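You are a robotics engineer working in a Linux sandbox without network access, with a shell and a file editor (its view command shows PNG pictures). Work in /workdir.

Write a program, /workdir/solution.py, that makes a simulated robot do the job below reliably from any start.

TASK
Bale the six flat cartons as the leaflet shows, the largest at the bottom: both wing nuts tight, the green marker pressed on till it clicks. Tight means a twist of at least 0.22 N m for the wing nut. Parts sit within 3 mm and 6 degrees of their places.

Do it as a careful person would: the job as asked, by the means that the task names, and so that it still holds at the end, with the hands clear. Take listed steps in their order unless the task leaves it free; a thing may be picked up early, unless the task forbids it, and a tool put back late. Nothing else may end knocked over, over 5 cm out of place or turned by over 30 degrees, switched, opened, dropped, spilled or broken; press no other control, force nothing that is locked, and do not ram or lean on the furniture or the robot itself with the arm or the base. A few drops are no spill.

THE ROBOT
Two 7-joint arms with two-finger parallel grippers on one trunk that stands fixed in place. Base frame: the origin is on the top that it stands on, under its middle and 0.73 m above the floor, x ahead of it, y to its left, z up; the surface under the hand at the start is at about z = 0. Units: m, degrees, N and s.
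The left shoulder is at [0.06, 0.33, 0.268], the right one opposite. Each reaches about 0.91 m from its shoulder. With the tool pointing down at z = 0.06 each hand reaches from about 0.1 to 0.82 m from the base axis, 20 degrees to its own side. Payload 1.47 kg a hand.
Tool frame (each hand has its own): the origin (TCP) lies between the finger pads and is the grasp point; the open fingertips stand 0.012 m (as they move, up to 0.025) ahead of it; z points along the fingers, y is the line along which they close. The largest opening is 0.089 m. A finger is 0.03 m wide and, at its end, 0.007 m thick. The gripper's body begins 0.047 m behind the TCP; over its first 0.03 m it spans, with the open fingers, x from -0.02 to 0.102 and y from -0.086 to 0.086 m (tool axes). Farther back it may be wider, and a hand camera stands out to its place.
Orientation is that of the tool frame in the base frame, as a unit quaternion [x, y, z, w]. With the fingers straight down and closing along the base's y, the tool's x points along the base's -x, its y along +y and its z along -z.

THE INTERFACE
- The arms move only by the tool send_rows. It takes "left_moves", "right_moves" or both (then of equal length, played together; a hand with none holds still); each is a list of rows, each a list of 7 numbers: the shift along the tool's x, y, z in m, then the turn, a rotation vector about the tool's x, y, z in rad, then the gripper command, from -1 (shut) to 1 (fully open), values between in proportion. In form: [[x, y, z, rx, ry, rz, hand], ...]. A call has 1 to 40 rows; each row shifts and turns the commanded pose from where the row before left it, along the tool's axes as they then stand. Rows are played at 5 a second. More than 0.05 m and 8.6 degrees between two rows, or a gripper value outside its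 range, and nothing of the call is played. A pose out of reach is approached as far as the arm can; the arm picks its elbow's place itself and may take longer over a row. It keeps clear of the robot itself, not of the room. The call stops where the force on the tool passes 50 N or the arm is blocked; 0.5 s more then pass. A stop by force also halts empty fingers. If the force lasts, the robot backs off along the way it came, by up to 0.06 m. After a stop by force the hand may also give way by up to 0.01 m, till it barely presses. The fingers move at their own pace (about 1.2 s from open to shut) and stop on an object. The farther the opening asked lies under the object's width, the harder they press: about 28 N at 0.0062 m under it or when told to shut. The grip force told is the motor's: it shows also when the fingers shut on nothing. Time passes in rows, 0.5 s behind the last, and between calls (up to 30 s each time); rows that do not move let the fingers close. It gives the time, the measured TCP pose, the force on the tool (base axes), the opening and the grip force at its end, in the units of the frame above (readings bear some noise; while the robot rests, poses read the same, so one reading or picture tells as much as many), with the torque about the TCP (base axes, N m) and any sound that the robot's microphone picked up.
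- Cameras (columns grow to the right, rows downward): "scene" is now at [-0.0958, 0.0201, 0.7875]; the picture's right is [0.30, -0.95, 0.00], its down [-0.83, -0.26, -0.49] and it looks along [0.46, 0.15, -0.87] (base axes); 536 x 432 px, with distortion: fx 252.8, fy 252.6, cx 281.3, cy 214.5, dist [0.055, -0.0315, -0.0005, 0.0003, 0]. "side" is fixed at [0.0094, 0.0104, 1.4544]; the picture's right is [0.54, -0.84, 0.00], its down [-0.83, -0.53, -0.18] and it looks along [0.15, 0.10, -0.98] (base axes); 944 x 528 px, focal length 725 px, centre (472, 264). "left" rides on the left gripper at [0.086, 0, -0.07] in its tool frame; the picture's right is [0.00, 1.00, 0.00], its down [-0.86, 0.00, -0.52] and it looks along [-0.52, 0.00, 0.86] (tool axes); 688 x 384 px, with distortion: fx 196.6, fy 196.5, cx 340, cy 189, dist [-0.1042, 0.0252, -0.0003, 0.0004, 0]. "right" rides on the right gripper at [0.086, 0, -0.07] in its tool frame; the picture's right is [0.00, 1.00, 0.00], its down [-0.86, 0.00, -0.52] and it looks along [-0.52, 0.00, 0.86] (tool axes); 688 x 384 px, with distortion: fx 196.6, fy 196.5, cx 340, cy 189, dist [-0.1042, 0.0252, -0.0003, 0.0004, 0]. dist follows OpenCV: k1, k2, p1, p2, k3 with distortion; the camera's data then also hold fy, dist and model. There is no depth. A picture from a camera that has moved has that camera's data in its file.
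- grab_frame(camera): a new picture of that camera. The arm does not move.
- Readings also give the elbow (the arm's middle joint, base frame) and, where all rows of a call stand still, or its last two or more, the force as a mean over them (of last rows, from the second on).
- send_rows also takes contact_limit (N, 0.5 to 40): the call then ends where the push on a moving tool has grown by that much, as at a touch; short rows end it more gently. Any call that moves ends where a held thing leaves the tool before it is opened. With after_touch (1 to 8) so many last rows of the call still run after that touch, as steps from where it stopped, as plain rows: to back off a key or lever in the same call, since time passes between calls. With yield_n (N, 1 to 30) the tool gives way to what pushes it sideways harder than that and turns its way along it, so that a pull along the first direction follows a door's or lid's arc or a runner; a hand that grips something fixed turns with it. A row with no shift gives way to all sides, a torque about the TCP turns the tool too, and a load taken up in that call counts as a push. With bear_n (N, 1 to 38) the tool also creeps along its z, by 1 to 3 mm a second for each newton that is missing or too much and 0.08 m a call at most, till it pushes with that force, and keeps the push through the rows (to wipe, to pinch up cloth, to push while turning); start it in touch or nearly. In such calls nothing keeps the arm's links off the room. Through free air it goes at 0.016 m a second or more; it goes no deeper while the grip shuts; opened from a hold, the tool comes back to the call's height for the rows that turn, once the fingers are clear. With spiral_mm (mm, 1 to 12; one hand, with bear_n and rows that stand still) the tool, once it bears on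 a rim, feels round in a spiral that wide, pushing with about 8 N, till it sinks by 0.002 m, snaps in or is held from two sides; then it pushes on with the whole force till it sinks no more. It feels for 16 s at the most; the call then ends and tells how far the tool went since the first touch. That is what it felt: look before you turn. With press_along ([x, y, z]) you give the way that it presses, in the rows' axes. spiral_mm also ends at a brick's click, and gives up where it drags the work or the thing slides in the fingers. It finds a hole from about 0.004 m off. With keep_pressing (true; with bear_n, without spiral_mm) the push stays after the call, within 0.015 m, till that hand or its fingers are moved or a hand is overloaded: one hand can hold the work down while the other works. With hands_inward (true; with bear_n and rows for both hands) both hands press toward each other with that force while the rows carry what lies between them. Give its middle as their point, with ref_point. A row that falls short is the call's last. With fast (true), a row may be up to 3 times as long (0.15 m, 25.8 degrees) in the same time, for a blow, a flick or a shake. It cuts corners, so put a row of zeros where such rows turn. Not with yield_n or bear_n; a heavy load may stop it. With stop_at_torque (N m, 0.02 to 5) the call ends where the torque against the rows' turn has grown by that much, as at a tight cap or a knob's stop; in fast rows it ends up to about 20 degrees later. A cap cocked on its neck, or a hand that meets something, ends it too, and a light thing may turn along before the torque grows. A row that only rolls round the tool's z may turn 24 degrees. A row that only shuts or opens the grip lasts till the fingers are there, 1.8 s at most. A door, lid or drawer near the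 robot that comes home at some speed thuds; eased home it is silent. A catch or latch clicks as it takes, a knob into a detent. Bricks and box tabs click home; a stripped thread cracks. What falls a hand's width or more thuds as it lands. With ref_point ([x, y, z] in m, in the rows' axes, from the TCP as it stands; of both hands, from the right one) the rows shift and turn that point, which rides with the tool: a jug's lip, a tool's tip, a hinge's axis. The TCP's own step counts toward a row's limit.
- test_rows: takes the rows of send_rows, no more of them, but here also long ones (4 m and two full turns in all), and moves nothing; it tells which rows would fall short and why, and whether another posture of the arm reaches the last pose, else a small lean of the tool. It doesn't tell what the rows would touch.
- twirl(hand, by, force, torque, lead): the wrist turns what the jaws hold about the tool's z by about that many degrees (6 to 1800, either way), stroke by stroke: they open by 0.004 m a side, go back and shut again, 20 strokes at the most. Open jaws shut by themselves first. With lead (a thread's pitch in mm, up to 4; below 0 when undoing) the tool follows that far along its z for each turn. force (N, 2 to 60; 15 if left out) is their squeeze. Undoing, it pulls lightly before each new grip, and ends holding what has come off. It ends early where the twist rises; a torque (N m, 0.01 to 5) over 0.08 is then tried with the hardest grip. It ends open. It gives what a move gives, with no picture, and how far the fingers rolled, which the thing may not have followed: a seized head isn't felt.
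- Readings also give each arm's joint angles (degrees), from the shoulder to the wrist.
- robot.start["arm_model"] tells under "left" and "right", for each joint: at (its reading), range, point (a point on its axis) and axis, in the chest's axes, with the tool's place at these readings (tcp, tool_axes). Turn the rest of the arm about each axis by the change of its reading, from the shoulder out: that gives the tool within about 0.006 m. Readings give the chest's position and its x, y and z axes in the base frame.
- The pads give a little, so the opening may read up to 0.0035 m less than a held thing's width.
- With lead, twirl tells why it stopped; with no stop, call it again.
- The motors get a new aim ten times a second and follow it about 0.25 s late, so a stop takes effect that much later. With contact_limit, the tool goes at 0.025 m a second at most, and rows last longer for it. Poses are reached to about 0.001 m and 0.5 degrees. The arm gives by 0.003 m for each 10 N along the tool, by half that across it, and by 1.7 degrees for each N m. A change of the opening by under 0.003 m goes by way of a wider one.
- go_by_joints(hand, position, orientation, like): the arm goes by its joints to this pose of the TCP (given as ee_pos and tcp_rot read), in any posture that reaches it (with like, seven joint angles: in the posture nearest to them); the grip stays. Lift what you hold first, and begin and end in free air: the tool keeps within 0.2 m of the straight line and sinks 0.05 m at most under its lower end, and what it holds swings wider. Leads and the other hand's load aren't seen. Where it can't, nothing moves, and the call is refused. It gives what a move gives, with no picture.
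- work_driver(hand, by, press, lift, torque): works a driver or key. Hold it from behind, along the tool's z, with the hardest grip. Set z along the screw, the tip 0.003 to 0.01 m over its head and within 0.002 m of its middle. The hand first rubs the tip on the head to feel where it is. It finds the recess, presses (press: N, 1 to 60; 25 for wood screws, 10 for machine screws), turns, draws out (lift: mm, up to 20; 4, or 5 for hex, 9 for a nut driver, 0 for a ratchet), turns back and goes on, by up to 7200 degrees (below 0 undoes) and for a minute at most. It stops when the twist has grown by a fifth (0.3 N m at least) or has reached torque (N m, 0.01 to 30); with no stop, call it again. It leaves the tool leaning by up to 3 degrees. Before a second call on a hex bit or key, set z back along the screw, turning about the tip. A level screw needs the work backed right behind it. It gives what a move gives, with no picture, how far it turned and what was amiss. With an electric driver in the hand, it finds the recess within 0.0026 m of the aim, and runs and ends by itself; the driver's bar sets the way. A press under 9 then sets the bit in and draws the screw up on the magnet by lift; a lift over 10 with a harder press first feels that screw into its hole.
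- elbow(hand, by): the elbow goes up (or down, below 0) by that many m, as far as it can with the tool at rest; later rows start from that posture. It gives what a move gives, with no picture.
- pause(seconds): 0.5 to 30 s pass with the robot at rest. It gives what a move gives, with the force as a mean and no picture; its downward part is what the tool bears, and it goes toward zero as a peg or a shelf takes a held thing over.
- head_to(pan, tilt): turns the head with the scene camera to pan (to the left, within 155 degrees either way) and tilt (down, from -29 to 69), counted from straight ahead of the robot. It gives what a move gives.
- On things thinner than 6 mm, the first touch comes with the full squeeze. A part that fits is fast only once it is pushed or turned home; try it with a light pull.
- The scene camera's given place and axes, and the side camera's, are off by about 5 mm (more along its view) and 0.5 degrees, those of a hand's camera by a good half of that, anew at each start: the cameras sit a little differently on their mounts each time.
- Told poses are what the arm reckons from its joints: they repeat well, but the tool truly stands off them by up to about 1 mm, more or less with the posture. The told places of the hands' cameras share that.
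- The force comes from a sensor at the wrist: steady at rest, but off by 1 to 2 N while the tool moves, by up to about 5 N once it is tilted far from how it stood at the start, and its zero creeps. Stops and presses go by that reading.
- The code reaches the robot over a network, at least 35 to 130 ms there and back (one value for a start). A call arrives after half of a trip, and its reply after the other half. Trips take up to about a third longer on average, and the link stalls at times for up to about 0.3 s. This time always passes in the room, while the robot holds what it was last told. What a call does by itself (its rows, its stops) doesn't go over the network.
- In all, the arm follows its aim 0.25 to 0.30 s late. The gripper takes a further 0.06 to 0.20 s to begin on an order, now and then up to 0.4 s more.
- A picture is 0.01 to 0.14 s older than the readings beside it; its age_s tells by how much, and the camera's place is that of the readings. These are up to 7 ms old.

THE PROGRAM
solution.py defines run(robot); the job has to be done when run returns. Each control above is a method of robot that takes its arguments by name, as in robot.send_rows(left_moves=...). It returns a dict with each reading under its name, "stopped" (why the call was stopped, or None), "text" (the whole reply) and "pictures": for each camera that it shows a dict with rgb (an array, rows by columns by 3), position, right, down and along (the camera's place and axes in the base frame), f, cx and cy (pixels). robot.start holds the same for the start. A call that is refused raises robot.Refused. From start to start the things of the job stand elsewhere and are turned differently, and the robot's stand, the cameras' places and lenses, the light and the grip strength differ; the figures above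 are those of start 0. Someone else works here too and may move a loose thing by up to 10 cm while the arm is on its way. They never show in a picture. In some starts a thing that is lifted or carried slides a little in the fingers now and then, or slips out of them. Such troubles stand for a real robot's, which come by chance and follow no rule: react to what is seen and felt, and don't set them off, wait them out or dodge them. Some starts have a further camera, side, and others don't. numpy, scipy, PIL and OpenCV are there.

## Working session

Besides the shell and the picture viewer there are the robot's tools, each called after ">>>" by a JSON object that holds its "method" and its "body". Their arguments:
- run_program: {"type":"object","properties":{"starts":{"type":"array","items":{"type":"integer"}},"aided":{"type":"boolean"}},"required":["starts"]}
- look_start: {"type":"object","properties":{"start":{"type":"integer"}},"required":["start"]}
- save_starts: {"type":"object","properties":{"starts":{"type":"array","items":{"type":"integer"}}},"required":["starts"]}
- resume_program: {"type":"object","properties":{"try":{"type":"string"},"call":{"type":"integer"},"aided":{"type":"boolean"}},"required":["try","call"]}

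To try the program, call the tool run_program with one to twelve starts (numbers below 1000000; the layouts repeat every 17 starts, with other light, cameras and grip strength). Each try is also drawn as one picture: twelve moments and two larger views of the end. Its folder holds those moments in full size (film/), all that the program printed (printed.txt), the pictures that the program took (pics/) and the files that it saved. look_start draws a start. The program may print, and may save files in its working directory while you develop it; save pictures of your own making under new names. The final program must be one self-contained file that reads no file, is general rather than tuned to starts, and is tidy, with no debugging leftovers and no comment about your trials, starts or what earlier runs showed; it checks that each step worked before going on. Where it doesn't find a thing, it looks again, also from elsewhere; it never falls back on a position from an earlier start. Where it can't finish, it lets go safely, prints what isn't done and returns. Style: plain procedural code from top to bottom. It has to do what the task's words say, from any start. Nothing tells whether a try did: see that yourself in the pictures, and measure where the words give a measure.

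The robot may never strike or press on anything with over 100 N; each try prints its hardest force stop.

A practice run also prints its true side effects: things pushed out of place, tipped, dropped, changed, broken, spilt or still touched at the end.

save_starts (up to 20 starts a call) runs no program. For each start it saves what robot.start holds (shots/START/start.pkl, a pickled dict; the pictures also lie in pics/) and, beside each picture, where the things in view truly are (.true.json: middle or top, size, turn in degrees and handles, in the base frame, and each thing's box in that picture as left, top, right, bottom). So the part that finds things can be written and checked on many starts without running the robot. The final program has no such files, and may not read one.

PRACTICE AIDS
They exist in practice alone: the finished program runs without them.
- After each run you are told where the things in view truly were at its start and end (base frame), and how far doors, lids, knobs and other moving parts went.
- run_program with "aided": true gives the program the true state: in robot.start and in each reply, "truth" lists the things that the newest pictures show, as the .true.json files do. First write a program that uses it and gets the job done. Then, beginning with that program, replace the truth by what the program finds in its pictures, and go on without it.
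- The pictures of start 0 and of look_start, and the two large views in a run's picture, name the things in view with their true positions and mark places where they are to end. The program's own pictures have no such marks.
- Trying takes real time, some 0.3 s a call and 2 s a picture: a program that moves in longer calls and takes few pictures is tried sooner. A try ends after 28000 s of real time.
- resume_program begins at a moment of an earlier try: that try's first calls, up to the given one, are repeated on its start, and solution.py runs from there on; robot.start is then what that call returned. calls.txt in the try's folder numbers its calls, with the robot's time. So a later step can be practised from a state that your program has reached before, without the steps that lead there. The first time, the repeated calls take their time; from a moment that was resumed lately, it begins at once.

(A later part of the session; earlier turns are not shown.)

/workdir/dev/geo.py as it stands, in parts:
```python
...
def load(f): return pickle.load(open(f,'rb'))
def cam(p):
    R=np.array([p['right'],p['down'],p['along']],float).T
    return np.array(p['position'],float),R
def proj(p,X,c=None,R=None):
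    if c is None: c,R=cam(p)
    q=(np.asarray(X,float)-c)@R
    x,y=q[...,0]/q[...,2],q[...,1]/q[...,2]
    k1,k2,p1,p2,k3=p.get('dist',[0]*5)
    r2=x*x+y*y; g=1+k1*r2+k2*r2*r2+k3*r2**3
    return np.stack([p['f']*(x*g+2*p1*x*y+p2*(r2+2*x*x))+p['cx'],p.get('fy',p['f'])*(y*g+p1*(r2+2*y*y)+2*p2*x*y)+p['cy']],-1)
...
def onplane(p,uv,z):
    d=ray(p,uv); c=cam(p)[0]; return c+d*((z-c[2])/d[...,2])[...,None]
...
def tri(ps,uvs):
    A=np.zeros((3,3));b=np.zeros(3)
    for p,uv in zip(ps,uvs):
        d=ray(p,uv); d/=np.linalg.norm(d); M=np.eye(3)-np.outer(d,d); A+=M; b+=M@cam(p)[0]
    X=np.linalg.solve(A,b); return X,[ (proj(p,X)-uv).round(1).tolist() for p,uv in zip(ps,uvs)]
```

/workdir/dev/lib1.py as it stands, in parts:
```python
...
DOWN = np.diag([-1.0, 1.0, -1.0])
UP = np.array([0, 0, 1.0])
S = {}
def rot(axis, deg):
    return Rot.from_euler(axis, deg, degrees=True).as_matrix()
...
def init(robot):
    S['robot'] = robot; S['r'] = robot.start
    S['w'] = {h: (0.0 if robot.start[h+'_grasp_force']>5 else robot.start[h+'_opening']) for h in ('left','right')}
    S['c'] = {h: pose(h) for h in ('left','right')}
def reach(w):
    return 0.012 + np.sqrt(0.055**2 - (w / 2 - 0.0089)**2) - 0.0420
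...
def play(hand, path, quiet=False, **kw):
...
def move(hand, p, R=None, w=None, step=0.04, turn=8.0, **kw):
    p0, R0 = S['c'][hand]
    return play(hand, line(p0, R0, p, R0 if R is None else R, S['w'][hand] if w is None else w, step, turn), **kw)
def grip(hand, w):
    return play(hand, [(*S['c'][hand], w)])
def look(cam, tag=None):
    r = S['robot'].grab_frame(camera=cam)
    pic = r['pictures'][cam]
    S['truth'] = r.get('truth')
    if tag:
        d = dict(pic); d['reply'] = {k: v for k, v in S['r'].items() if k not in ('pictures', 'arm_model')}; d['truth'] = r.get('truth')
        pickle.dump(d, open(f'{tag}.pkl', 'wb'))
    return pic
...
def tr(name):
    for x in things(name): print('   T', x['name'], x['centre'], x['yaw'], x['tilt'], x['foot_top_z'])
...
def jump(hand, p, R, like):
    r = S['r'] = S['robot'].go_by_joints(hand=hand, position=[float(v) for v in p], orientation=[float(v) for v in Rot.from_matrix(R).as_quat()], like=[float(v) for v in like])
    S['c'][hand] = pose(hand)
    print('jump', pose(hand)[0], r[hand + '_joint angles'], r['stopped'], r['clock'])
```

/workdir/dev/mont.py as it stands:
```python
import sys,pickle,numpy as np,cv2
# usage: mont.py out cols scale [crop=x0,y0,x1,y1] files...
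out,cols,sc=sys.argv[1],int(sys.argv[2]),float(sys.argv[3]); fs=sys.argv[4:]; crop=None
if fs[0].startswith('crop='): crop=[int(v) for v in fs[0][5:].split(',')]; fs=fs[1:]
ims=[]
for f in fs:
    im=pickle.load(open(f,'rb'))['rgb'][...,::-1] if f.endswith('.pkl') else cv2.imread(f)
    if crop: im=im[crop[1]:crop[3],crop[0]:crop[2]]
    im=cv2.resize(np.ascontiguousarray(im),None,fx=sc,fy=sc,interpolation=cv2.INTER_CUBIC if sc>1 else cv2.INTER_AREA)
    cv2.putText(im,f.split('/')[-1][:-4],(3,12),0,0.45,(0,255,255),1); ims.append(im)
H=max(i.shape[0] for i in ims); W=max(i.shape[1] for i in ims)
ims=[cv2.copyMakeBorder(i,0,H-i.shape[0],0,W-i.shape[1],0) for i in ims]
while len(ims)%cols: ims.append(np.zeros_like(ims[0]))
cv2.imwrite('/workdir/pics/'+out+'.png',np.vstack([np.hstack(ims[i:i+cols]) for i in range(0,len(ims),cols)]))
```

>>> {"method": "resume_program", "body": {"try": "006_start0", "call": 39, "aided": true}}

```text
start 0: the program ran to its end; ended at 222 s after 81 calls; force stops 0; side effects: none; picture: runs/008_start0/film.png
truly, at the start (base frame, m): guide post middle [0.221, -0.111, 0.043], turned 90.0 degrees; guide post middle [0.269, -0.111, 0.043], turned 90.0 degrees; guide post middle [0.221, -0.159, 0.043], turned 90.0 degrees; guide post middle [0.269, -0.159, 0.043], turned 90.0 degrees; large flat carton middle [0.315, 0.522, 0.098], turned 0.0 degrees; large flat carton middle [0.315, 0.454, 0.098], turned 0.0 degrees; medium flat carton middle [0.315, 0.492, 0.086], turned 0.0 degrees; medium flat carton middle [0.315, 0.39, 0.086], turned 0.0 degrees; small flat carton middle [0.315, 0.424, 0.073], turned 0.0 degrees; small flat carton middle [0.315, 0.356, 0.073], turned 0.0 degrees; press bar middle [0.239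, -0.042, 0.014], turned 5.0 degrees; wing nut middle [0.348, -0.128, 0.012], turned -134.0 degrees; wing nut middle [0.431, -0.255, 0.012], turned -138.0 degrees; bale marker middle [0.528, -0.097, 0.009], turned -40.0 degrees; leaflet middle [0.569, 0.198, 0.133], turned -95.0 degrees
truly, at the end (base frame, m): guide post middle [0.213, 0.21, 0.043], turned 105.0 degrees; guide post middle [0.417, 0.21, 0.043], turned 90.0 degrees; guide post middle [0.213, 0.09, 0.043], turned 90.0 degrees; guide post middle [0.417, 0.09, 0.043], turned 90.0 degrees; large flat carton middle [0.311, 0.151, 0.031], turned -90.0 degrees; large flat carton middle [0.311, 0.151, 0.024], turned -90.0 degrees; medium flat carton middle [0.304, 0.15, 0.044], turned -90.0 degrees; medium flat carton middle [0.303, 0.149, 0.037], turned -90.0 degrees; small flat carton middle [0.304, 0.15, 0.058], turned -89.0 degrees; small flat carton middle [0.306, 0.15, 0.051], turned -90.0 degrees; press bar middle [0.239, -0.042, 0.014], turned 5.0 degrees; wing nut middle [0.348, -0.128, 0.012], turned -134.0 degrees; wing nut middle [0.431, -0.255, 0.012], turned -138.0 degrees; bale marker middle [0.528, -0.097, 0.009], turned -40.0 degrees; leaflet middle [0.569, 0.198, 0.133], turned -95.0 degrees; green return box lid flap middle [0.33, -0.375, 0.002], turned to -0.0 degrees (shut 90.0, open 0.0)
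truly, parts that move: green return box lid flap turns from 90 (shut) to 0 (open) degrees: -0 at the start, -0 to -0 on the way, -0 at the end; green return box left lid wing turns from 90 (shut) to 0 (open) degrees: 0 at the start, 0 to 0 on the way, 0 at the end
7 0.1538] e [ 0.4 -0.3 -0.3] [-0.2  0.1  0.1] F [0.2, -0.5, 0.3] w 0.0067 J [  1   9  22 121  12  87 -70]  147.2
l [0.3572 0.1504 0.07  ] e [-0.3  0.4 -0.5] [ 0.2 -0.   0.1] F [0.7, -0.5, 0.0] w 0.0797 J [  3  13  22 130   8  64 -69]  151.0
l [0.3719 0.1496 0.0969] e [ 0.4 -0.4 -0.1] [ 0.1 -0.1  0.1] F [0.4, -0.5, 0.1] w 0.0797 J [  2  11  22 126   8  69 -69]  153.3
 T l [0.311, 0.151, 0.031] -90.0 0 T l [0.311, 0.151, 0.024] -90.0 0 T m [0.303, 0.149, 0.038] -90.0 0
l [0.3151 0.4916 0.1617] e [ 0.1 -0.4 -0.3] [0.1 0.1 0.1] F [0.4, 0.1, 0.0] w 0.0067 J [-37 -29   5 155   3  54 -34]  160.8
l [0.3332 0.1506 0.1611] e [-0.4  0.6  0.2] [0.  0.  0.1] F [0.1, -0.3, -0.4] w 0.0067 J [ -3   9  27 121  12  88 -70]  169.4
l [0.3574 0.1506 0.0774] e [-0.1  0.6  0.1] [ 0.4 -0.   0.1] F [0.5, -0.4, -0.4] w 0.0799 J [ -1  12  26 130   7  65 -69]  173.2
l [0.3712 0.1507 0.1043] e [-0.3  0.7  0.5] [ 0.4 -0.   0.1] F [-0.1, -0.2, -0.2] w 0.0799 J [ -2  11  26 126   7  70 -69]  175.6
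 T l [0.311, 0.151, 0.031] -90.0 0 T l [0.311, 0.151, 0.024] -90.0 0 T m [0.304, 0.15, 0.044] -90.0 0 T m [0.303, 0.149, 0.038] -90.0 0
l [0.3144 0.3557 0.1369] e [-0.6 -0.3 -0.1] [ 0.1 -0.   0. ] F [0.2, -0.1, 0.6] w 0.0067 J [-32 -42  28 165  22  56 -23]  183.9
l [0.3289 0.1505 0.1494] e [-1.2  0.5  0.8] [-0.   0.2  0.4] F [0.6, -0.8, -0.7] w 0.0067 J [ -6  10  30 123  11  86 -69]  192.6
l [0.3451 0.1503 0.0841] e [0.3 0.3 0. ] [0.2 0.1 0.3] F [0.1, -0.4, -0.5] w 0.0797 J [ -5  10  30 132   8  65 -68]  196.4
l [0.3593 0.1498 0.1108] e [ 0.4 -0.2  0.2] [ 0.2 -0.   0.2] F [0.4, -0.2, -0.4] w 0.0797 J [ -5   8  30 128   8  70 -69]  198.7
 T l [0.311, 0.151, 0.031] -90.0 0 T l [0.311, 0.151, 0.024] -90.0 0 T m [0.304, 0.15, 0.044] -90.0 0 T m [0.303, 0.149, 0.037] -90.0 0 T s [0.306, 0.15, 0.051] -90.0 0
l [0.3146 0.4223 0.1369] e [-0.1 -0.3 -0.8] [-0.1 -0.2  0.2] F [0.4, 0.4, 0.1] w 0.0067 J [-40 -36  21 163  16  52 -32]  206.2
l [0.3296 0.1503 0.1557] e [-0.5  0.3  0.3] [-0.   0.2  0.4] F [0.3, -0.2, -0.3] w 0.0067 J [-10  10  34 122  11  87 -68]  214.0
l [0.3448 0.1505 0.0913] e [-0.   0.5  0.4] [0.2 0.2 0.5] F [0.4, -0.3, 0.0] w 0.0799 J [ -9   9  34 132   8  66 -68]  217.8
l [0.3592 0.1511 0.1183] e [0.3 1.1 0.9] [0.1 0.2 0.5] F [0.1, 0.2, -0.2] w 0.0799 J [ -9   8  34 128   8  71 -68]  220.1
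 T l [0.311, 0.151, 0.031] -90.0 0 T l [0.311, 0.151, 0.024] -90.0 0 T m [0.304, 0.15, 0.044] -90.0 0 T m [0.303, 0.149, 0.037] -90.0 0 T s [0.304, 0.15, 0.058] -89.0 0 T s [0.306, 0.15, 0.051] -90.0 0
```

```bash
cd /workdir
cat > dev/e7.py <<'EOF'
B = np.array([0.315, 0.150])
def tool(pitch):
    return rot('y', 90 - pitch) @ rot('z', 90) @ DOWN
def top_state(H, tag):
    t = S['r']['truth']; t = t['things'] if isinstance(t, dict) else t
    c = [x for x in t if 'flat' in x['name'] and x['centre'][1] < 0.3]
    x = max(c, key=lambda x: x['centre'][2])
    a = np.radians(x['tilt'])
    print(tag, 'tilt', x['tilt'], 'piv', round(1000 * (x['centre'][0] - H / 2 * np.cos(a) + 0.0034 * np.sin(a) - B[0] + H / 2), 1), end=' | ')
def lay(n, y, top, H, zs, a0, p1, s1, wmax, h1):
    depth = 0.026; T = 0.007
    move('left', [0.315, y, 0.27], rot('z', 180) @ DOWN, w=0.03, quiet=True)
    move('left', [0.315, y, top + 0.025 - depth], quiet=True)
    play('left', [(*S['c']['left'], 0)], quiet=True)
    move('left', [0.315, y, 0.19 + H], quiet=True)
    piv = np.array([B[0] - H / 2 + (0.002 if H > 0.17 else 0), B[1], zs])
    def place(al, pitch, w, s):
        R = tool(pitch); e = piv + H * np.array([np.cos(np.radians(al)), 0, np.sin(np.radians(al))])
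        return e + R[:, 1] * w / 2 - R[:, 2] * (reach(w) - s), R
    p, R = place(a0, a0, T, depth)
    move('left', p + [0.02, 0, 0.13], R, quiet=True)
    move('left', p + [0.008, 0, 0.02], R, quiet=True)
    move('left', p + [0, 0, 0.0005], R, step=0.005, quiet=True)
    look('right'); S['r']['truth'] = S['truth']; top_state(H, 'down')
    path = []
    N = 16; a1 = np.degrees(np.arcsin(h1 / H))
    for k in range(1, N + 1):
        u = k / N; w = T + (wmax - T) * min(1, u * 1.3)
        path.append((*place(a0 + (a1 - a0) * u, a0 + (p1 - a0) * min(1, u * 1.5), w, depth + (s1 - depth) * u), w))
    for k in range(4):
        play('left', path[4 * k:4 * k + 4], quiet=True); top_state(H, k)
    p, R = S['c']['left']
    move('left', p - R[:, 2] * 0.03, step=0.004, quiet=True); top_state(H, 'out'); print()
    move('left', [0.33, B[1] + 0.05, 0.27], tool(90), quiet=True)
def run(robot):
    init(robot)
    jump('right', [0.30, -0.10, 0.27], rot('x', 15) @ rot('z', 90) @ DOWN, [45,-30,0,130,0,70,135])
    grip('right', 0.089)
    jump('left', [0.315, 0.45, 0.36], rot('z', 180) @ DOWN, [-25,-35,0,127,0,90,-25])
    V = [(50, 62, 0.013, 0.08, 0.016), (50, 55, 0.010, 0.06, 0.016), (50, 62, 0.013, 0.08, 0.016), (45, 50, 0.010, 0.05, 0.016), (45, 45, 0.008, 0.04, 0.014), (40, 40, 0.008, 0.035, 0.014)]
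    for n, (y, top, H) in enumerate([(0.451, 0.188, 0.18), (0.519, 0.188, 0.18), (0.39, 0.163, 0.155), (0.492, 0.163, 0.155), (0.356, 0.138, 0.13), (0.424, 0.138, 0.13)]):
        lay(n, y, top, H, 0.020 + 0.0068 * n, *V[n])
EOF
cat dev/lib1.py dev/e7.py > solution.py
```

```text
(no output)
```

>>> {"method": "resume_program", "body": {"try": "006_start0", "call": 39, "aided": true}}

```text
start 0: the program ran to its end; ended at 235 s after 87 calls; force stops 0; side effects: none; picture: runs/009_start0/film.png
truly, at the start (base frame, m): guide post middle [0.221, -0.111, 0.043], turned 90.0 degrees; guide post middle [0.269, -0.111, 0.043], turned 90.0 degrees; guide post middle [0.221, -0.159, 0.043], turned 90.0 degrees; guide post middle [0.269, -0.159, 0.043], turned 90.0 degrees; large flat carton middle [0.315, 0.522, 0.098], turned 0.0 degrees; large flat carton middle [0.315, 0.454, 0.098], turned 0.0 degrees; medium flat carton middle [0.315, 0.492, 0.086], turned 0.0 degrees; medium flat carton middle [0.315, 0.39, 0.086], turned 0.0 degrees; small flat carton middle [0.315, 0.424, 0.073], turned 0.0 degrees; small flat carton middle [0.315, 0.356, 0.073], turned 0.0 degrees; press bar middle [0.239, -0.042, 0.014], turned 5.0 degrees; wing nut middle [0.348, -0.128, 0.012], turned -134.0 degrees; wing nut middle [0.431, -0.255, 0.012], turned -138.0 degrees; bale marker middle [0.528, -0.097, 0.009], turned -40.0 degrees; leaflet middle [0.569, 0.198, 0.133], turned -95.0 degrees
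truly, at the end (base frame, m): guide post middle [0.211, 0.21, 0.043], turned 102.0 degrees; guide post middle [0.417, 0.21, 0.043], turned 90.0 degrees; guide post middle [0.213, 0.09, 0.043], turned 90.0 degrees; guide post middle [0.417, 0.09, 0.043], turned 90.0 degrees; large flat carton middle [0.311, 0.148, 0.031], turned -90.0 degrees; large flat carton middle [0.311, 0.152, 0.024], turned -89.0 degrees; medium flat carton middle [0.298, 0.149, 0.044], turned -89.0 degrees; medium flat carton middle [0.304, 0.151, 0.037], turned -90.0 degrees; small flat carton middle [0.31, 0.149, 0.058], turned -90.0 degrees; small flat carton middle [0.302, 0.15, 0.051], turned -90.0 degrees; press bar middle [0.239, -0.042, 0.014], turned 5.0 degrees; wing nut middle [0.348, -0.128, 0.012], turned -134.0 degrees; wing nut middle [0.431, -0.255, 0.012], turned -138.0 degrees; bale marker middle [0.528, -0.097, 0.009], turned -40.0 degrees; leaflet middle [0.584, 0.194, 0.133], turned -93.0 degrees; green return box lid flap middle [0.33, -0.375, 0.002], turned to -0.0 degrees (shut 90.0, open 0.0)
truly, parts that move: green return box lid flap turns from 90 (shut) to 0 (open) degrees: -0 at the start, -0 to -0 on the way, -0 at the end; green return box left lid wing turns from 90 (shut) to 0 (open) degrees: 0 at the start, 0 to 0 on the way, 0 at the end
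jump [ 0.3    -0.0996  0.2698] [36.5, -36.7, -0.2, 145.4, 13.6, 62.7, 120.9] None 86.2
r [ 0.3    -0.0996  0.2697] e [ 0.   0.  -0.1] [0. 0. 0.] F [-0.1, 0.3, -0.2] w 0.0888 J [ 36 -37   0 145  14  63 121]  87.8
jump [0.3146 0.4502 0.3602] [-24.4, -37.8, -0.5, 128.1, -0.4, 89.5, -24.7] None 92.1
down tilt 50 piv 1.8 | 0 tilt 38 piv 1.2 | 1 tilt 27 piv -0.6 | 2 tilt 14 piv -2.5 | 3 tilt 2 piv -3.8 | out tilt 0 piv -4.0 | 
down tilt 49 piv 0.5 | 0 tilt 38 piv 0.2 | 1 tilt 27 piv -0.6 | 2 tilt 15 piv -3.1 | 3 tilt 0 piv -4.0 | out tilt 0 piv -4.0 | 
down tilt 50 piv 0.3 | 0 tilt 38 piv -1.5 | 1 tilt 25 piv -6.3 | 2 tilt 0 piv -10.0 | 3 tilt 0 piv -10.0 | out tilt 0 piv -10.0 | 
down tilt 44 piv -5.9 | 0 tilt 33 piv -8.6 | 1 tilt 22 piv -11.1 | 2 tilt 0 piv -16.0 | 3 tilt 0 piv -16.0 | out tilt 0 piv -16.0 | 
down tilt 44 piv -3.4 | 0 tilt 32 piv -9.3 | 1 tilt 22 piv -9.0 | 2 tilt 12 piv -9.9 | 3 tilt 0 piv -13.0 | out tilt 0 piv -13.0 | 
down tilt 40 piv 1.4 | 0 tilt 31 piv 0.0 | 1 tilt 23 piv -0.5 | 2 tilt 14 piv -1.2 | 3 tilt 5 piv -2.5 | out tilt 0 piv -5.0 |
```

```bash
cd /workdir
cat > dev/e8.py <<'EOF'
B = np.array([0.315, 0.150])
def tool(pitch):
    return rot('y', 90 - pitch) @ rot('z', 90) @ DOWN
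def top_state(tag):
    t = S['r']['truth']; t = t['things'] if isinstance(t, dict) else t
    c = sorted([x for x in t if 'flat' in x['name'] and x['centre'][1] < 0.3], key=lambda x: x['centre'][2])
    print(tag, [(round(1000 * (x['centre'][0] - B[0])), round(1000 * (x['centre'][1] - B[1])), int(x['yaw']) % 180 - 90, x['tilt']) for x in c[-2:]], end=' | ')
def push(d, half, zs, along):
    d = np.array(d, float); t = np.array([d[1], -d[0]])
    R = rot('z', 90 if d[0] else 180) @ DOWN
    z = zs + 0.002 + 0.0244
    a = B + d * (half + 0.007 + 0.018) + t * along; b = B + d * (half + 0.007) + t * along
    move('left', [*a, 0.13], R, w=0, quiet=True)
    move('left', [*a, z + 0.012], quiet=True)
    move('left', [*a, z], step=0.005, contact_limit=3, quiet=True)
    move('left', [*b, z], step=0.005, contact_limit=4, quiet=True)
    move('left', [*(b + d * 0.004), z], quiet=True)
    move('left', [*(b + d * 0.004), 0.13], quiet=True)
    top_state('push%s' % d)
def lay(n, y, top, H, L, zs, dy):
    depth = 0.026; T = 0.007; a0, p1, s1, wmax, h1 = 50, 63, 0.020, 0.085, 0.021
    move('left', [0.315, y, 0.27], rot('z', 180) @ DOWN, w=0.03, quiet=True)
    move('left', [0.315, y, top + 0.025 - depth], quiet=True)
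    play('left', [(*S['c']['left'], 0)], quiet=True)
    move('left', [0.315, y, 0.19 + H], quiet=True)
    def place(al, pitch, w, s, u=0):
        piv = np.array([B[0] - H / 2 + 0.005 - 0.005 * u, B[1] + dy, zs])
        R = tool(pitch); e = piv + H * np.array([np.cos(np.radians(al)), 0, np.sin(np.radians(al))])
        return e + R[:, 1] * w / 2 - R[:, 2] * (reach(w) - s), R
    p, R = place(a0, a0, T, depth)
    move('left', p + [0.02, 0, 0.13], R, quiet=True)
    move('left', p + [0.008, 0, 0.02], R, quiet=True)
    move('left', p + [0, 0, 0.0005], R, step=0.005, quiet=True)
    look('right'); S['r']['truth'] = S['truth']
    path = []
    N = 16; a1 = np.degrees(np.arcsin(h1 / H))
    for k in range(1, N + 1):
        u = k / N; w = T + (wmax - T) * min(1, u * 1.15)
        path.append((*place(a0 + (a1 - a0) * u, a0 + (p1 - a0) * u ** 1.5, w, depth + (s1 - depth) * u, u), w))
    play('left', path, quiet=True); top_state('low')
    p, R = S['c']['left']
    move('left', p - R[:, 2] * 0.035, step=0.005, quiet=True); top_state('out')
    move('left', [0.315, B[1] + 0.05, 0.2], tool(90), quiet=True)
    look('left', f'laid{n}')
    push((-1, 0), H / 2, zs, 0)
    if dy: push((0, np.sign(dy)), L / 2, zs, -0.03 * np.sign(dy))
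    move('left', [0.315, B[1] + 0.05, 0.2], tool(90), w=0.089, quiet=True)
    look('left', f'sq{n}'); print()
def run(robot):
    init(robot)
    jump('right', [0.30, -0.10, 0.27], rot('x', 15) @ rot('z', 90) @ DOWN, [45,-30,0,130,0,70,135])
    grip('right', 0.089)
    jump('left', [0.315, 0.45, 0.36], rot('z', 180) @ DOWN, [-25,-35,0,127,0,90,-25])
    for n, (y, top, H, L, dy) in enumerate([(0.451, 0.188, 0.18, 0.22, 0.004), (0.519, 0.188, 0.18, 0.22, -0.004), (0.39, 0.163, 0.155, 0.19, 0.005), (0.492, 0.163, 0.155, 0.19, -0.005), (0.356, 0.138, 0.13, 0.16, 0), (0.424, 0.138, 0.13, 0.16, 0.005)]):
        lay(n, y, top, H, L, 0.020 + 0.0068 * n, dy)
    move('left', [0.3, 0.45, 0.33], rot('z', 180) @ DOWN)
    jump('right', [0.30, -0.10, 0.27], rot('z', -90) @ DOWN, [45,-30,0,130,0,70,-45])
EOF
cat dev/lib1.py dev/e8.py > solution.py
```

```text
(no output)
```

>>> {"method": "resume_program", "body": {"try": "006_start0", "call": 39, "aided": true}}

```text
start 0: the program ran to its end; ended at 326 s after 155 calls; force stops 2, the hardest at 50 N; side effects: none; picture: runs/010_start0/film.png
truly, at the start (base frame, m): guide post middle [0.221, -0.111, 0.043], turned 90.0 degrees; guide post middle [0.269, -0.111, 0.043], turned 90.0 degrees; guide post middle [0.221, -0.159, 0.043], turned 90.0 degrees; guide post middle [0.269, -0.159, 0.043], turned 90.0 degrees; large flat carton middle [0.315, 0.522, 0.098], turned 0.0 degrees; large flat carton middle [0.315, 0.454, 0.098], turned 0.0 degrees; medium flat carton middle [0.315, 0.492, 0.086], turned 0.0 degrees; medium flat carton middle [0.315, 0.39, 0.086], turned 0.0 degrees; small flat carton middle [0.315, 0.424, 0.073], turned 0.0 degrees; small flat carton middle [0.315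, 0.356, 0.073], turned 0.0 degrees; press bar middle [0.239, -0.042, 0.014], turned 5.0 degrees; wing nut middle [0.348, -0.128, 0.012], turned -134.0 degrees; wing nut middle [0.431, -0.255, 0.012], turned -138.0 degrees; bale marker middle [0.528, -0.097, 0.009], turned -40.0 degrees; leaflet middle [0.569, 0.198, 0.133], turned -95.0 degrees
truly, at the end (base frame, m): guide post middle [0.214, 0.21, 0.043], turned 104.0 degrees; guide post middle [0.417, 0.21, 0.043], turned 90.0 degrees; guide post middle [0.214, 0.09, 0.043], turned 90.0 degrees; guide post middle [0.417, 0.09, 0.043], turned 90.0 degrees; large flat carton middle [0.315, 0.149, 0.031], turned -90.0 degrees; large flat carton middle [0.313, 0.154, 0.024], turned -90.0 degrees; medium flat carton middle [0.316, 0.149, 0.044], turned -91.0 degrees; medium flat carton middle [0.314, 0.152, 0.037], turned -90.0 degrees; small flat carton middle [0.314, 0.15, 0.058], turned -90.0 degrees; small flat carton middle [0.314, 0.149, 0.051], turned -90.0 degrees; press bar middle [0.239, -0.042, 0.014], turned 5.0 degrees; wing nut middle [0.348, -0.128, 0.012], turned -134.0 degrees; wing nut middle [0.431, -0.255, 0.012], turned -138.0 degrees; bale marker middle [0.528, -0.097, 0.009], turned -40.0 degrees; green return box lid flap middle [0.33, -0.375, 0.002], turned to -0.0 degrees (shut 90.0, open 0.0); leaflet middle [0.569, 0.198, 0.133], turned -95.0 degrees
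truly, parts that move: green return box lid flap turns from 90 (shut) to 0 (open) degrees: -0 at the start, -0 to -0 on the way, -0 at the end; green return box left lid wing turns from 90 (shut) to 0 (open) degrees: 0 at the start, 0 to 0 on the way, 0 at the end
jump [ 0.3    -0.0996  0.2698] [36.5, -36.7, -0.2, 145.4, 13.6, 62.7, 120.9] None 86.2
r [ 0.3    -0.0996  0.2697] e [ 0.   0.  -0.1] [0. 0. 0.] F [-0.1, 0.3, -0.2] w 0.0888 J [ 36 -37   0 145  14  63 121]  87.8
jump [0.3146 0.4502 0.3602] [-24.4, -37.8, -0.5, 128.1, -0.4, 89.5, -24.7] None 92.1
low [(-4, 5, 0, 4)] | out [(-3, 5, 0, 0)] | push[-1.  0.] [(-1, 5, 0, 0)] | l [0.2851 0.2851 0.0522] e [0.1 0.1 5.8] [-0.2 -0.1 -0.3] F [0.2, 0.5, 0.1] w 0.0036 J [-13 -31  34 175  31  35  -9] stopped in row 3 (left hand): the force on the tool passed its limit a 125.5
l [0.2858 0.2836 0.0525] e [ 0.8 16.6  6.1] [-0.2 -0.2 -0.3] F [0.9, 0.1, 0.6] w 0.0 J [-13 -31  34 175  31  35  -9] stopped in row 2 (left hand): the force on the tool changed by as much 126.5
l [0.2855 0.2831 0.0524] e [ 0.5 12.1  6. ] [-0.2 -0.2 -0.3] F [0.0, 0.0, 0.4] w 0.0 J [-13 -31  34 175  31  35  -9] stopped in row 1 (left hand): the force on the tool passed its limit a 127.4
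push[0. 1.] [(-1, 5, 0, 0)] | 
low [(-2, 4, 0, 0), (-5, -3, 0, 4)] | out [(-2, 4, 0, 0), (-4, -3, 0, 0)] | push[-1.  0.] [(-2, 4, 0, 0), (0, -3, 0, 0)] | push[ 0. -1.] [(-2, 4, 0, 0), (0, -1, 0, 0)] | 
low [(0, -1, 0, 0), (-13, 5, 0, 0)] | out [(0, -1, 0, 0), (-13, 5, 0, 0)] | push[-1.  0.] [(0, -1, 0, 0), (-1, 5, 0, 0)] | push[0. 1.] [(0, -1, 0, 0), (-1, 1, 0, 0)] | 
low [(-1, 1, 0, 0), (-15, -5, 0, 0)] | out [(-1, 1, 0, 0), (-15, -5, 0, 0)] | push[-1.  0.] [(-1, 1, 0, 0), (0, -5, 0, 0)] | push[ 0. -1.] [(-1, 2, 0, 0), (1, -1, -1, 0)] | 
low [(1, -1, -1, 0), (-12, -1, -1, 0)] | out [(1, -1, -1, 0), (-12, -1, -1, 0)] | push[-1.  0.] [(1, -1, -1, 0), (-1, 0, 0, 0)] | 
low [(-1, 0, 0, 0), (-19, 4, 0, 0)] | out [(-1, 0, 0, 0), (-19, 4, 0, 0)] | push[-1.  0.] [(-1, 0, 0, 0), (-2, 4, 0, 0)] | push[0. 1.] [(-1, -1, 0, 0), (-1, 0, 0, 0)] | 
l [0.2993 0.4513 0.3282] e [-0.7  1.3 -1.8] [-0.1  0.1  0.3] F [0.3, 0.5, 0.3] w 0.0888 J [-44 -42  11 135   7  87 -35]  321.9
jump [ 0.3004 -0.0993  0.27  ] [49.9, -28.5, -5.0, 136.7, -2.6, 71.6, -43.6] None 326.0
```

```bash
cd /workdir
tail -2 runs/010_start0/calls.txt
cat > dev/e9.py <<'EOF'
B = np.array([0.315, 0.150])
def run(robot):
    init(robot)
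    move('left', [0.32, 0.22, 0.26], rot('z', 90) @ DOWN, quiet=True)
    move('right', [0.32, 0.0, 0.31], rot('x', 50) @ rot('z', -90) @ DOWN) if 0 else jump('right', [0.32, 0.03, 0.43], rot('x', 58) @ rot('z', 90) @ DOWN, [45,-30,0,130,0,70,135])
    for w in (0.089, 0.05, 0.0):
        grip('left', w); look('right', f'g{int(w*1000)}')
    move('left', [0.32, 0.22, 0.26], rot('z', 180) @ DOWN); look('right', 'gs')
    move('left', [0.3, 0.48, 0.33], rot('z', 180) @ DOWN, quiet=True)
    jump('right', [0.30, -0.10, 0.27], rot('z', -175) @ DOWN, [45,-30,0,130,0,70,40])
    d = rot('z', 5) @ [1, 0, 0]
    c = np.array([0.239, -0.042, 0]) + 0.02 * d
    move('right', c + 0.12 * UP, w=0.05, quiet=True); look('right', 'bar0')
    move('right', c + 0.0275 * UP)
    grip('right', 0); look('right', 'bar1')
    move('right', c + 0.16 * UP); print(S['r']['right_moment'])
    R = rot('z', -90) @ DOWN
    t = np.array([*B, 0]) + [0, 0.02, 0]
    move('right', t + 0.16 * UP, R); look('right', 'bar2'); tr('bar')
    move('right', t + 0.14 * UP, R); look('right', 'bar3')
    r = move('right', t + 0.08 * UP, R, step=0.005, contact_limit=8); look('right', 'bar4'); tr('bar'); print(S['r']['right_moment'])
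EOF
cat dev/lib1.py dev/e9.py > solution.py
```

```text
193 321.9 s send_rows
194 326.0 s go_by_joints
```

>>> {"method": "resume_program", "body": {"try": "010_start0", "call": 194, "aided": true}}

```text
start 0: the program ran to its end; ended at 359 s after 24 calls; force stops 2, the hardest at 50 N; side effects: bale flat4 is still touched; picture: runs/011_start0/film.png
truly, at the start (base frame, m): guide post middle [0.221, -0.111, 0.043], turned 90.0 degrees; guide post middle [0.269, -0.111, 0.043], turned 90.0 degrees; guide post middle [0.221, -0.159, 0.043], turned 90.0 degrees; guide post middle [0.269, -0.159, 0.043], turned 90.0 degrees; large flat carton middle [0.315, 0.522, 0.098], turned 0.0 degrees; large flat carton middle [0.315, 0.454, 0.098], turned 0.0 degrees; medium flat carton middle [0.315, 0.492, 0.086], turned 0.0 degrees; medium flat carton middle [0.315, 0.39, 0.086], turned 0.0 degrees; small flat carton middle [0.315, 0.424, 0.073], turned 0.0 degrees; small flat carton middle [0.315, 0.356, 0.073], turned 0.0 degrees; press bar middle [0.239, -0.042, 0.014], turned 5.0 degrees; wing nut middle [0.348, -0.128, 0.012], turned -134.0 degrees; wing nut middle [0.431, -0.255, 0.012], turned -138.0 degrees; bale marker middle [0.528, -0.097, 0.009], turned -40.0 degrees; leaflet middle [0.569, 0.198, 0.133], turned -95.0 degrees
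truly, at the end (base frame, m): guide post middle [0.214, 0.21, 0.043], turned 104.0 degrees; guide post middle [0.417, 0.21, 0.043], turned 90.0 degrees; guide post middle [0.214, 0.09, 0.043], turned 90.0 degrees; guide post middle [0.417, 0.09, 0.043], turned 90.0 degrees; large flat carton middle [0.314, 0.15, 0.03], turned -90.0 degrees; large flat carton middle [0.312, 0.155, 0.024], turned -90.0 degrees; medium flat carton middle [0.315, 0.148, 0.044], turned -91.0 degrees; medium flat carton middle [0.315, 0.151, 0.037], turned -89.0 degrees; small flat carton middle [0.314, 0.15, 0.058], turned -89.0 degrees; small flat carton middle [0.314, 0.149, 0.051], turned -90.0 degrees; press bar middle [0.241, -0.042, 0.014], turned 8.0 degrees; wing nut middle [0.348, -0.128, 0.012], turned -134.0 degrees; wing nut middle [0.431, -0.255, 0.012], turned -138.0 degrees; bale marker middle [0.528, -0.097, 0.009], turned -40.0 degrees; leaflet middle [0.569, 0.198, 0.133], turned -95.0 degrees
truly, parts that move: green return box lid flap turns from 90 (shut) to 0 (open) degrees: -0 at the start, -0 to -0 on the way, -0 at the end; green return box left lid wing turns from 90 (shut) to 0 (open) degrees: 0 at the start, 0 to 0 on the way, 0 at the end
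jump [0.3199 0.0299 0.4302] [73.7, -38.9, -25.5, 137.7, 34.8, 37.2, 116.4] None 333.9
l [0.3194 0.22   0.2595] e [-0.6  0.  -0.5] [-0.  -0.2 -0.3] F [0.3, 0.4, 0.0] w 0.0888 J [ -6 -43  22 145  15  76 -83]  334.8
l [0.3194 0.22   0.2594] e [-0.6  0.  -0.6] [-0.  -0.2 -0.3] F [0.0, 0.5, 0.1] w 0.0499 J [ -6 -43  22 145  15  76 -83]  336.5
l [0.3194 0.22   0.2594] e [-0.6  0.  -0.6] [-0.  -0.2 -0.3] F [0.1, 0.3, -0.1] w 0.0 J [ -6 -43  22 145  15  76 -83]  338.2
l [0.3198 0.2202 0.2595] e [-0.2  0.2 -0.5] [ 0.2 -0.2 -0.5] F [-0.1, 0.1, 0.6] w 0.0 J [-29 -53  38 144  29  83  -8]  341.2
jump [ 0.2997 -0.0998  0.2697] [43.2, -28.5, 0.5, 136.8, 0.3, 71.7, 38.5] None 345.8
r [ 0.2585 -0.0407  0.0281] e [-0.4 -0.4  0.6] [-0.   0.1  0. ] F [-0.4, 0.9, -0.1] w 0.0499 J [ 45   3  10 154  -1  24  51]  348.7
r [ 0.2588 -0.0405  0.0284] e [-0.1 -0.2  0.9] [0. 0. 0.] F [-0.8, 0.3, 1.8] w 0.0319 J [ 45   3  10 154  -1  24  51]  350.1
r [ 0.2587 -0.0407  0.1604] e [-0.2 -0.4  0.4] [ 0.  -0.2  0. ] F [0.0, 0.8, -0.1] w 0.0 J [ 45 -18  11 147   4  51  47]  351.6
[-0.12, 0.01, -0.01]
r [ 0.2588 -0.0408  0.1604] e [ -56.2 -210.8    0.4] [  0.1  -0.1 -85. ] F [-0.2, 0.8, -0.3] w 0.0 J [ 45 -18  11 147   4  51  47] stopped in row 1 (right hand): the held thing left the tool; the comma 352.4
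   T press bar [0.241, -0.042, 0.014] 8.0 0 [0.0, 0.028]
r [0.315  0.1701 0.1394] e [ 0.   0.1 -0.6] [-0.2  0.  -0.2] F [-0.3, 0.6, -0.2] w 0.0 J [ 48  23  17 102  -8  56 -22]  355.3
r [0.3154 0.1709 0.0876] e [0.4 0.9 7.6] [ 0.1 -0.1 -0.3] F [0.4, 1.5, 1.5] w 0.0 J [ 49  28  16 105 -10  48 -20] stopped in row 13 (right hand): the force on the tool changed by as mu 358.8
   T press bar [0.241, -0.042, 0.014] 8.0 0 [0.0, 0.028]
[-0.09, -0.03, -0.01]
```

```bash
cd /workdir; R=runs/011_start0; python3 dev/mont.py m 3 0.9 $R/{g89,g50,g0,gs,bar0,bar1}.pkl; tail -14 $R/calls.txt | tr '\n' ';'
```

```text
205 343.5 s send_rows;206 345.8 s go_by_joints;207 347.4 s send_rows;208 347.5 s grab_frame;209 348.7 s send_rows;210 350.1 s send_rows;211 350.2 s grab_frame;212 351.6 s send_rows;213 352.4 s send_rows;214 352.5 s grab_frame;215 355.3 s send_rows;216 355.4 s grab_frame;217 358.8 s send_rows;218 358.9 s grab_frame;
```

View /workdir/pics/m.png

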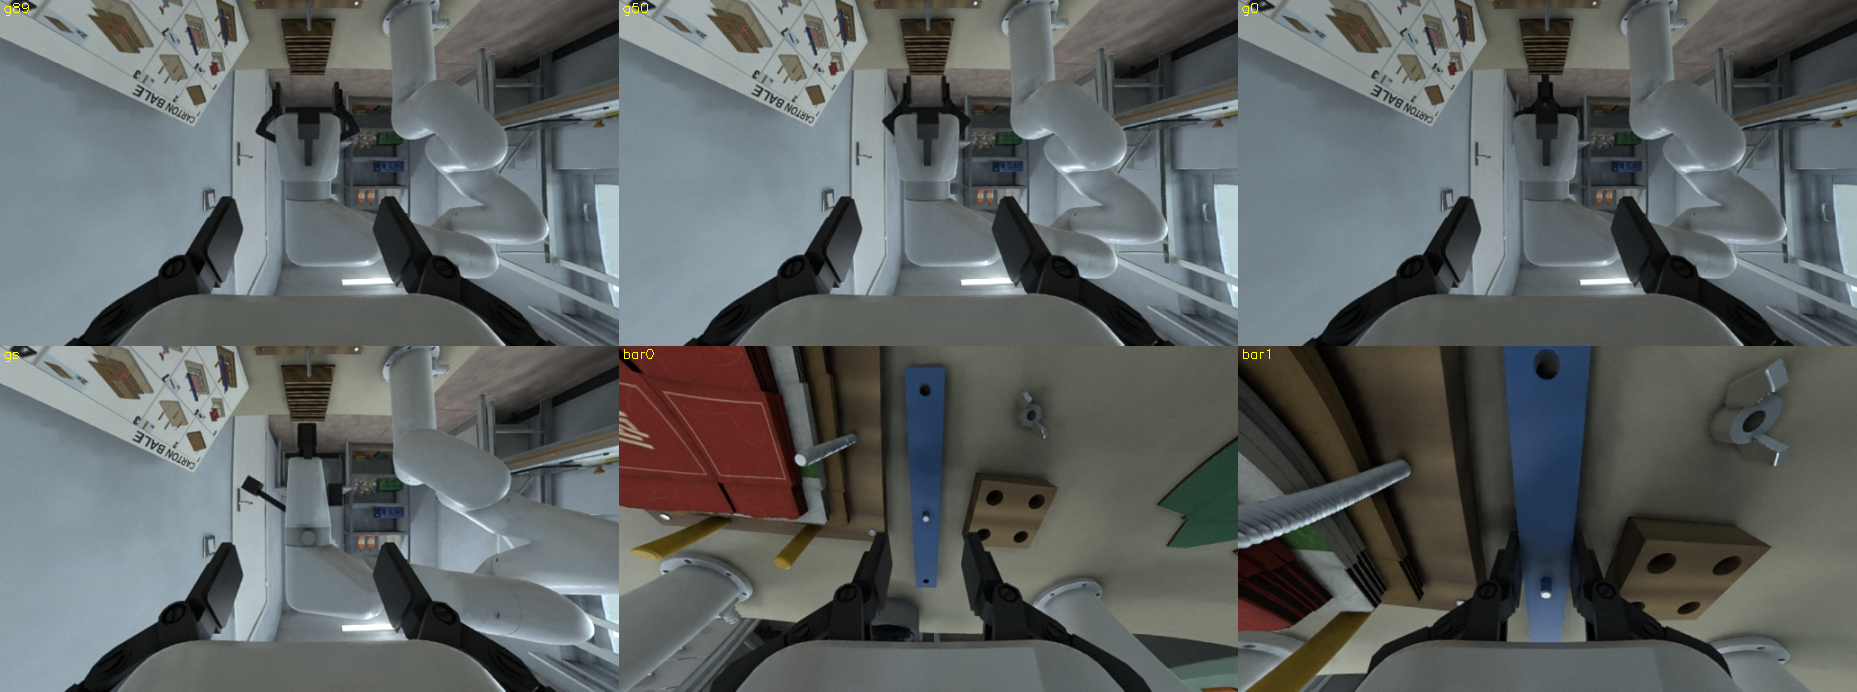

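```bash
cd /workdir/dev; cat > a4.py <<'EOF'
from geo import *
x=np.load('cal0.npy')
def fix(p):
    c,R=cam(p); p=dict(p); p['position']=c+R@np.array([0.0013,0.0047,0.0008]); R=R@Rot.from_rotvec(x[3:6]).as_matrix(); p['right'],p['down'],p['along']=R.T; return p
R='../runs/011_start0/'
ims=[]
for n in ('g89','g50','g0','gs'):
    p=fix(load(R+n+'.pkl')); t=np.array(p['reply']['left_ee_pos'])
    us=np.arange(-0.12,0.12,0.0005); vs=np.arange(0.25,-0.04,-0.0005)
    X=np.stack([t[0]+us[None,:]+0*vs[:,None],np.full((len(vs),len(us)),t[1]),t[2]+vs[:,None]+0*us[None,:]],-1)
    uv=proj(p,X).astype(np.float32); im=np.clip(cv2.remap(p['rgb'],uv[...,0],uv[...,1],cv2.INTER_CUBIC)*1.7,0,255).astype(np.uint8)
    for k in range(-100,101,20): im[::4,240+2*k]=(255,255,0) if k else (255,0,0)
    for k in range(-20,241,20): im[500-2*k,::4]=(255,255,0) if k else (255,0,0)
    ims.append(im)
cv2.imwrite('../pics/m.png',np.hstack(ims)[...,::-1])
R3='../runs/003_start0/'
P=[fix(load(R3+n+'.pkl')) for n in ('board2','part7','board1','part1')]
print('stud top',tri([P[0],P[1]],[(251,70.5),(508,100)]))
p=fix(load(R+'bar0.pkl')); uv=np.array([202,126.5])
for z in (0.09,0.095,0.1,0.105,0.11): print(z,onplane(p,uv,z))
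EOF
python3 a4.py
```

```text
stud top (array([0.3111, 0.033 , 0.1058]), [[-2.5, -2.0], [-0.3, -3.6]])
0.09 [0.3118 0.0382 0.09  ]
0.095 [0.3131 0.0346 0.095 ]
0.1 [0.3145 0.0311 0.1   ]
0.105 [0.3159 0.0275 0.105 ]
0.11 [0.3173 0.024  0.11  ]
```

View /workdir/pics/m.png

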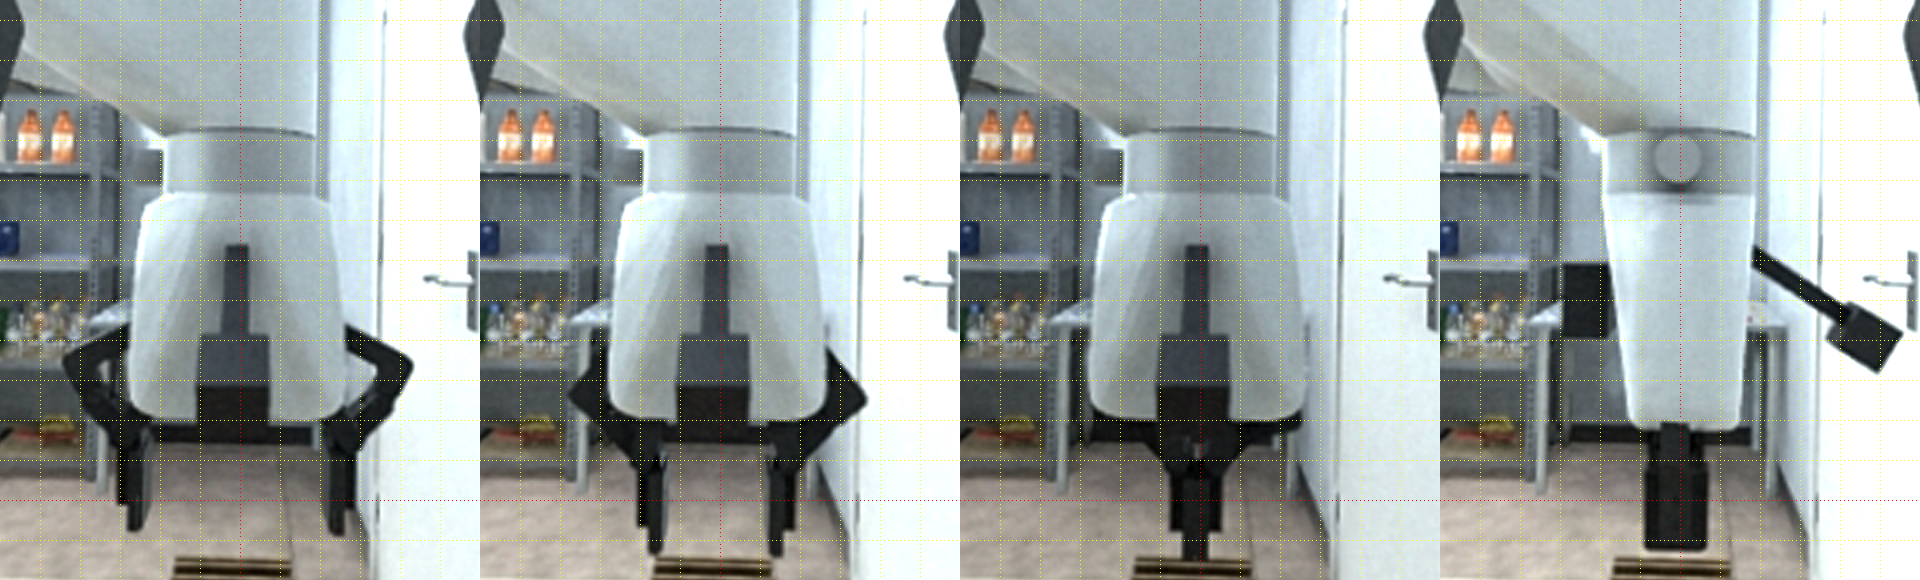

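```bash
cd /workdir
cat > dev/e10.py <<'EOF'
B = np.array([0.315, 0.150])
def tb(name, tag=''):
    t = S['r']['truth']; t = t['things'] if isinstance(t, dict) else t
    print('  ', tag, [(x['centre'], x['yaw'], x['tilt']) for x in t if name in x['name']], S['r']['right_contact_force'], S['r']['right_moment'], S['r']['right_opening'], S['r']['right_ee_pos'][2])
def run(robot):
    init(robot)
    look('right')
    d = rot('z', 5) @ [1, 0, 0]
    c = np.array([0.239, -0.042, 0]) + 0.02 * d
    move('right', c + 0.0275 * UP, quiet=True); tb('bar')
    grip('right', 0); tb('bar')
    for z in (0.031, 0.04, 0.06, 0.09, 0.12, 0.16):
        move('right', c + z * UP, step=0.01, quiet=True); tb('bar')
    if S['r']['right_opening'] < 0.02: return
    R = rot('z', -90) @ DOWN
    t = np.array([*B, 0]) + [0, 0.02, 0]
    move('right', t + 0.16 * UP, R); look('right', 'bar2'); tb('bar')
    if S['r']['right_opening'] < 0.02: return
    move('right', t + 0.136 * UP, R); look('right', 'bar3'); tb('bar')
    r = move('right', t + 0.08 * UP, R, step=0.005, contact_limit=8); look('right', 'bar4'); tb('bar')
EOF
cat dev/lib1.py dev/e10.py > solution.py
```

```text
(no output)
```

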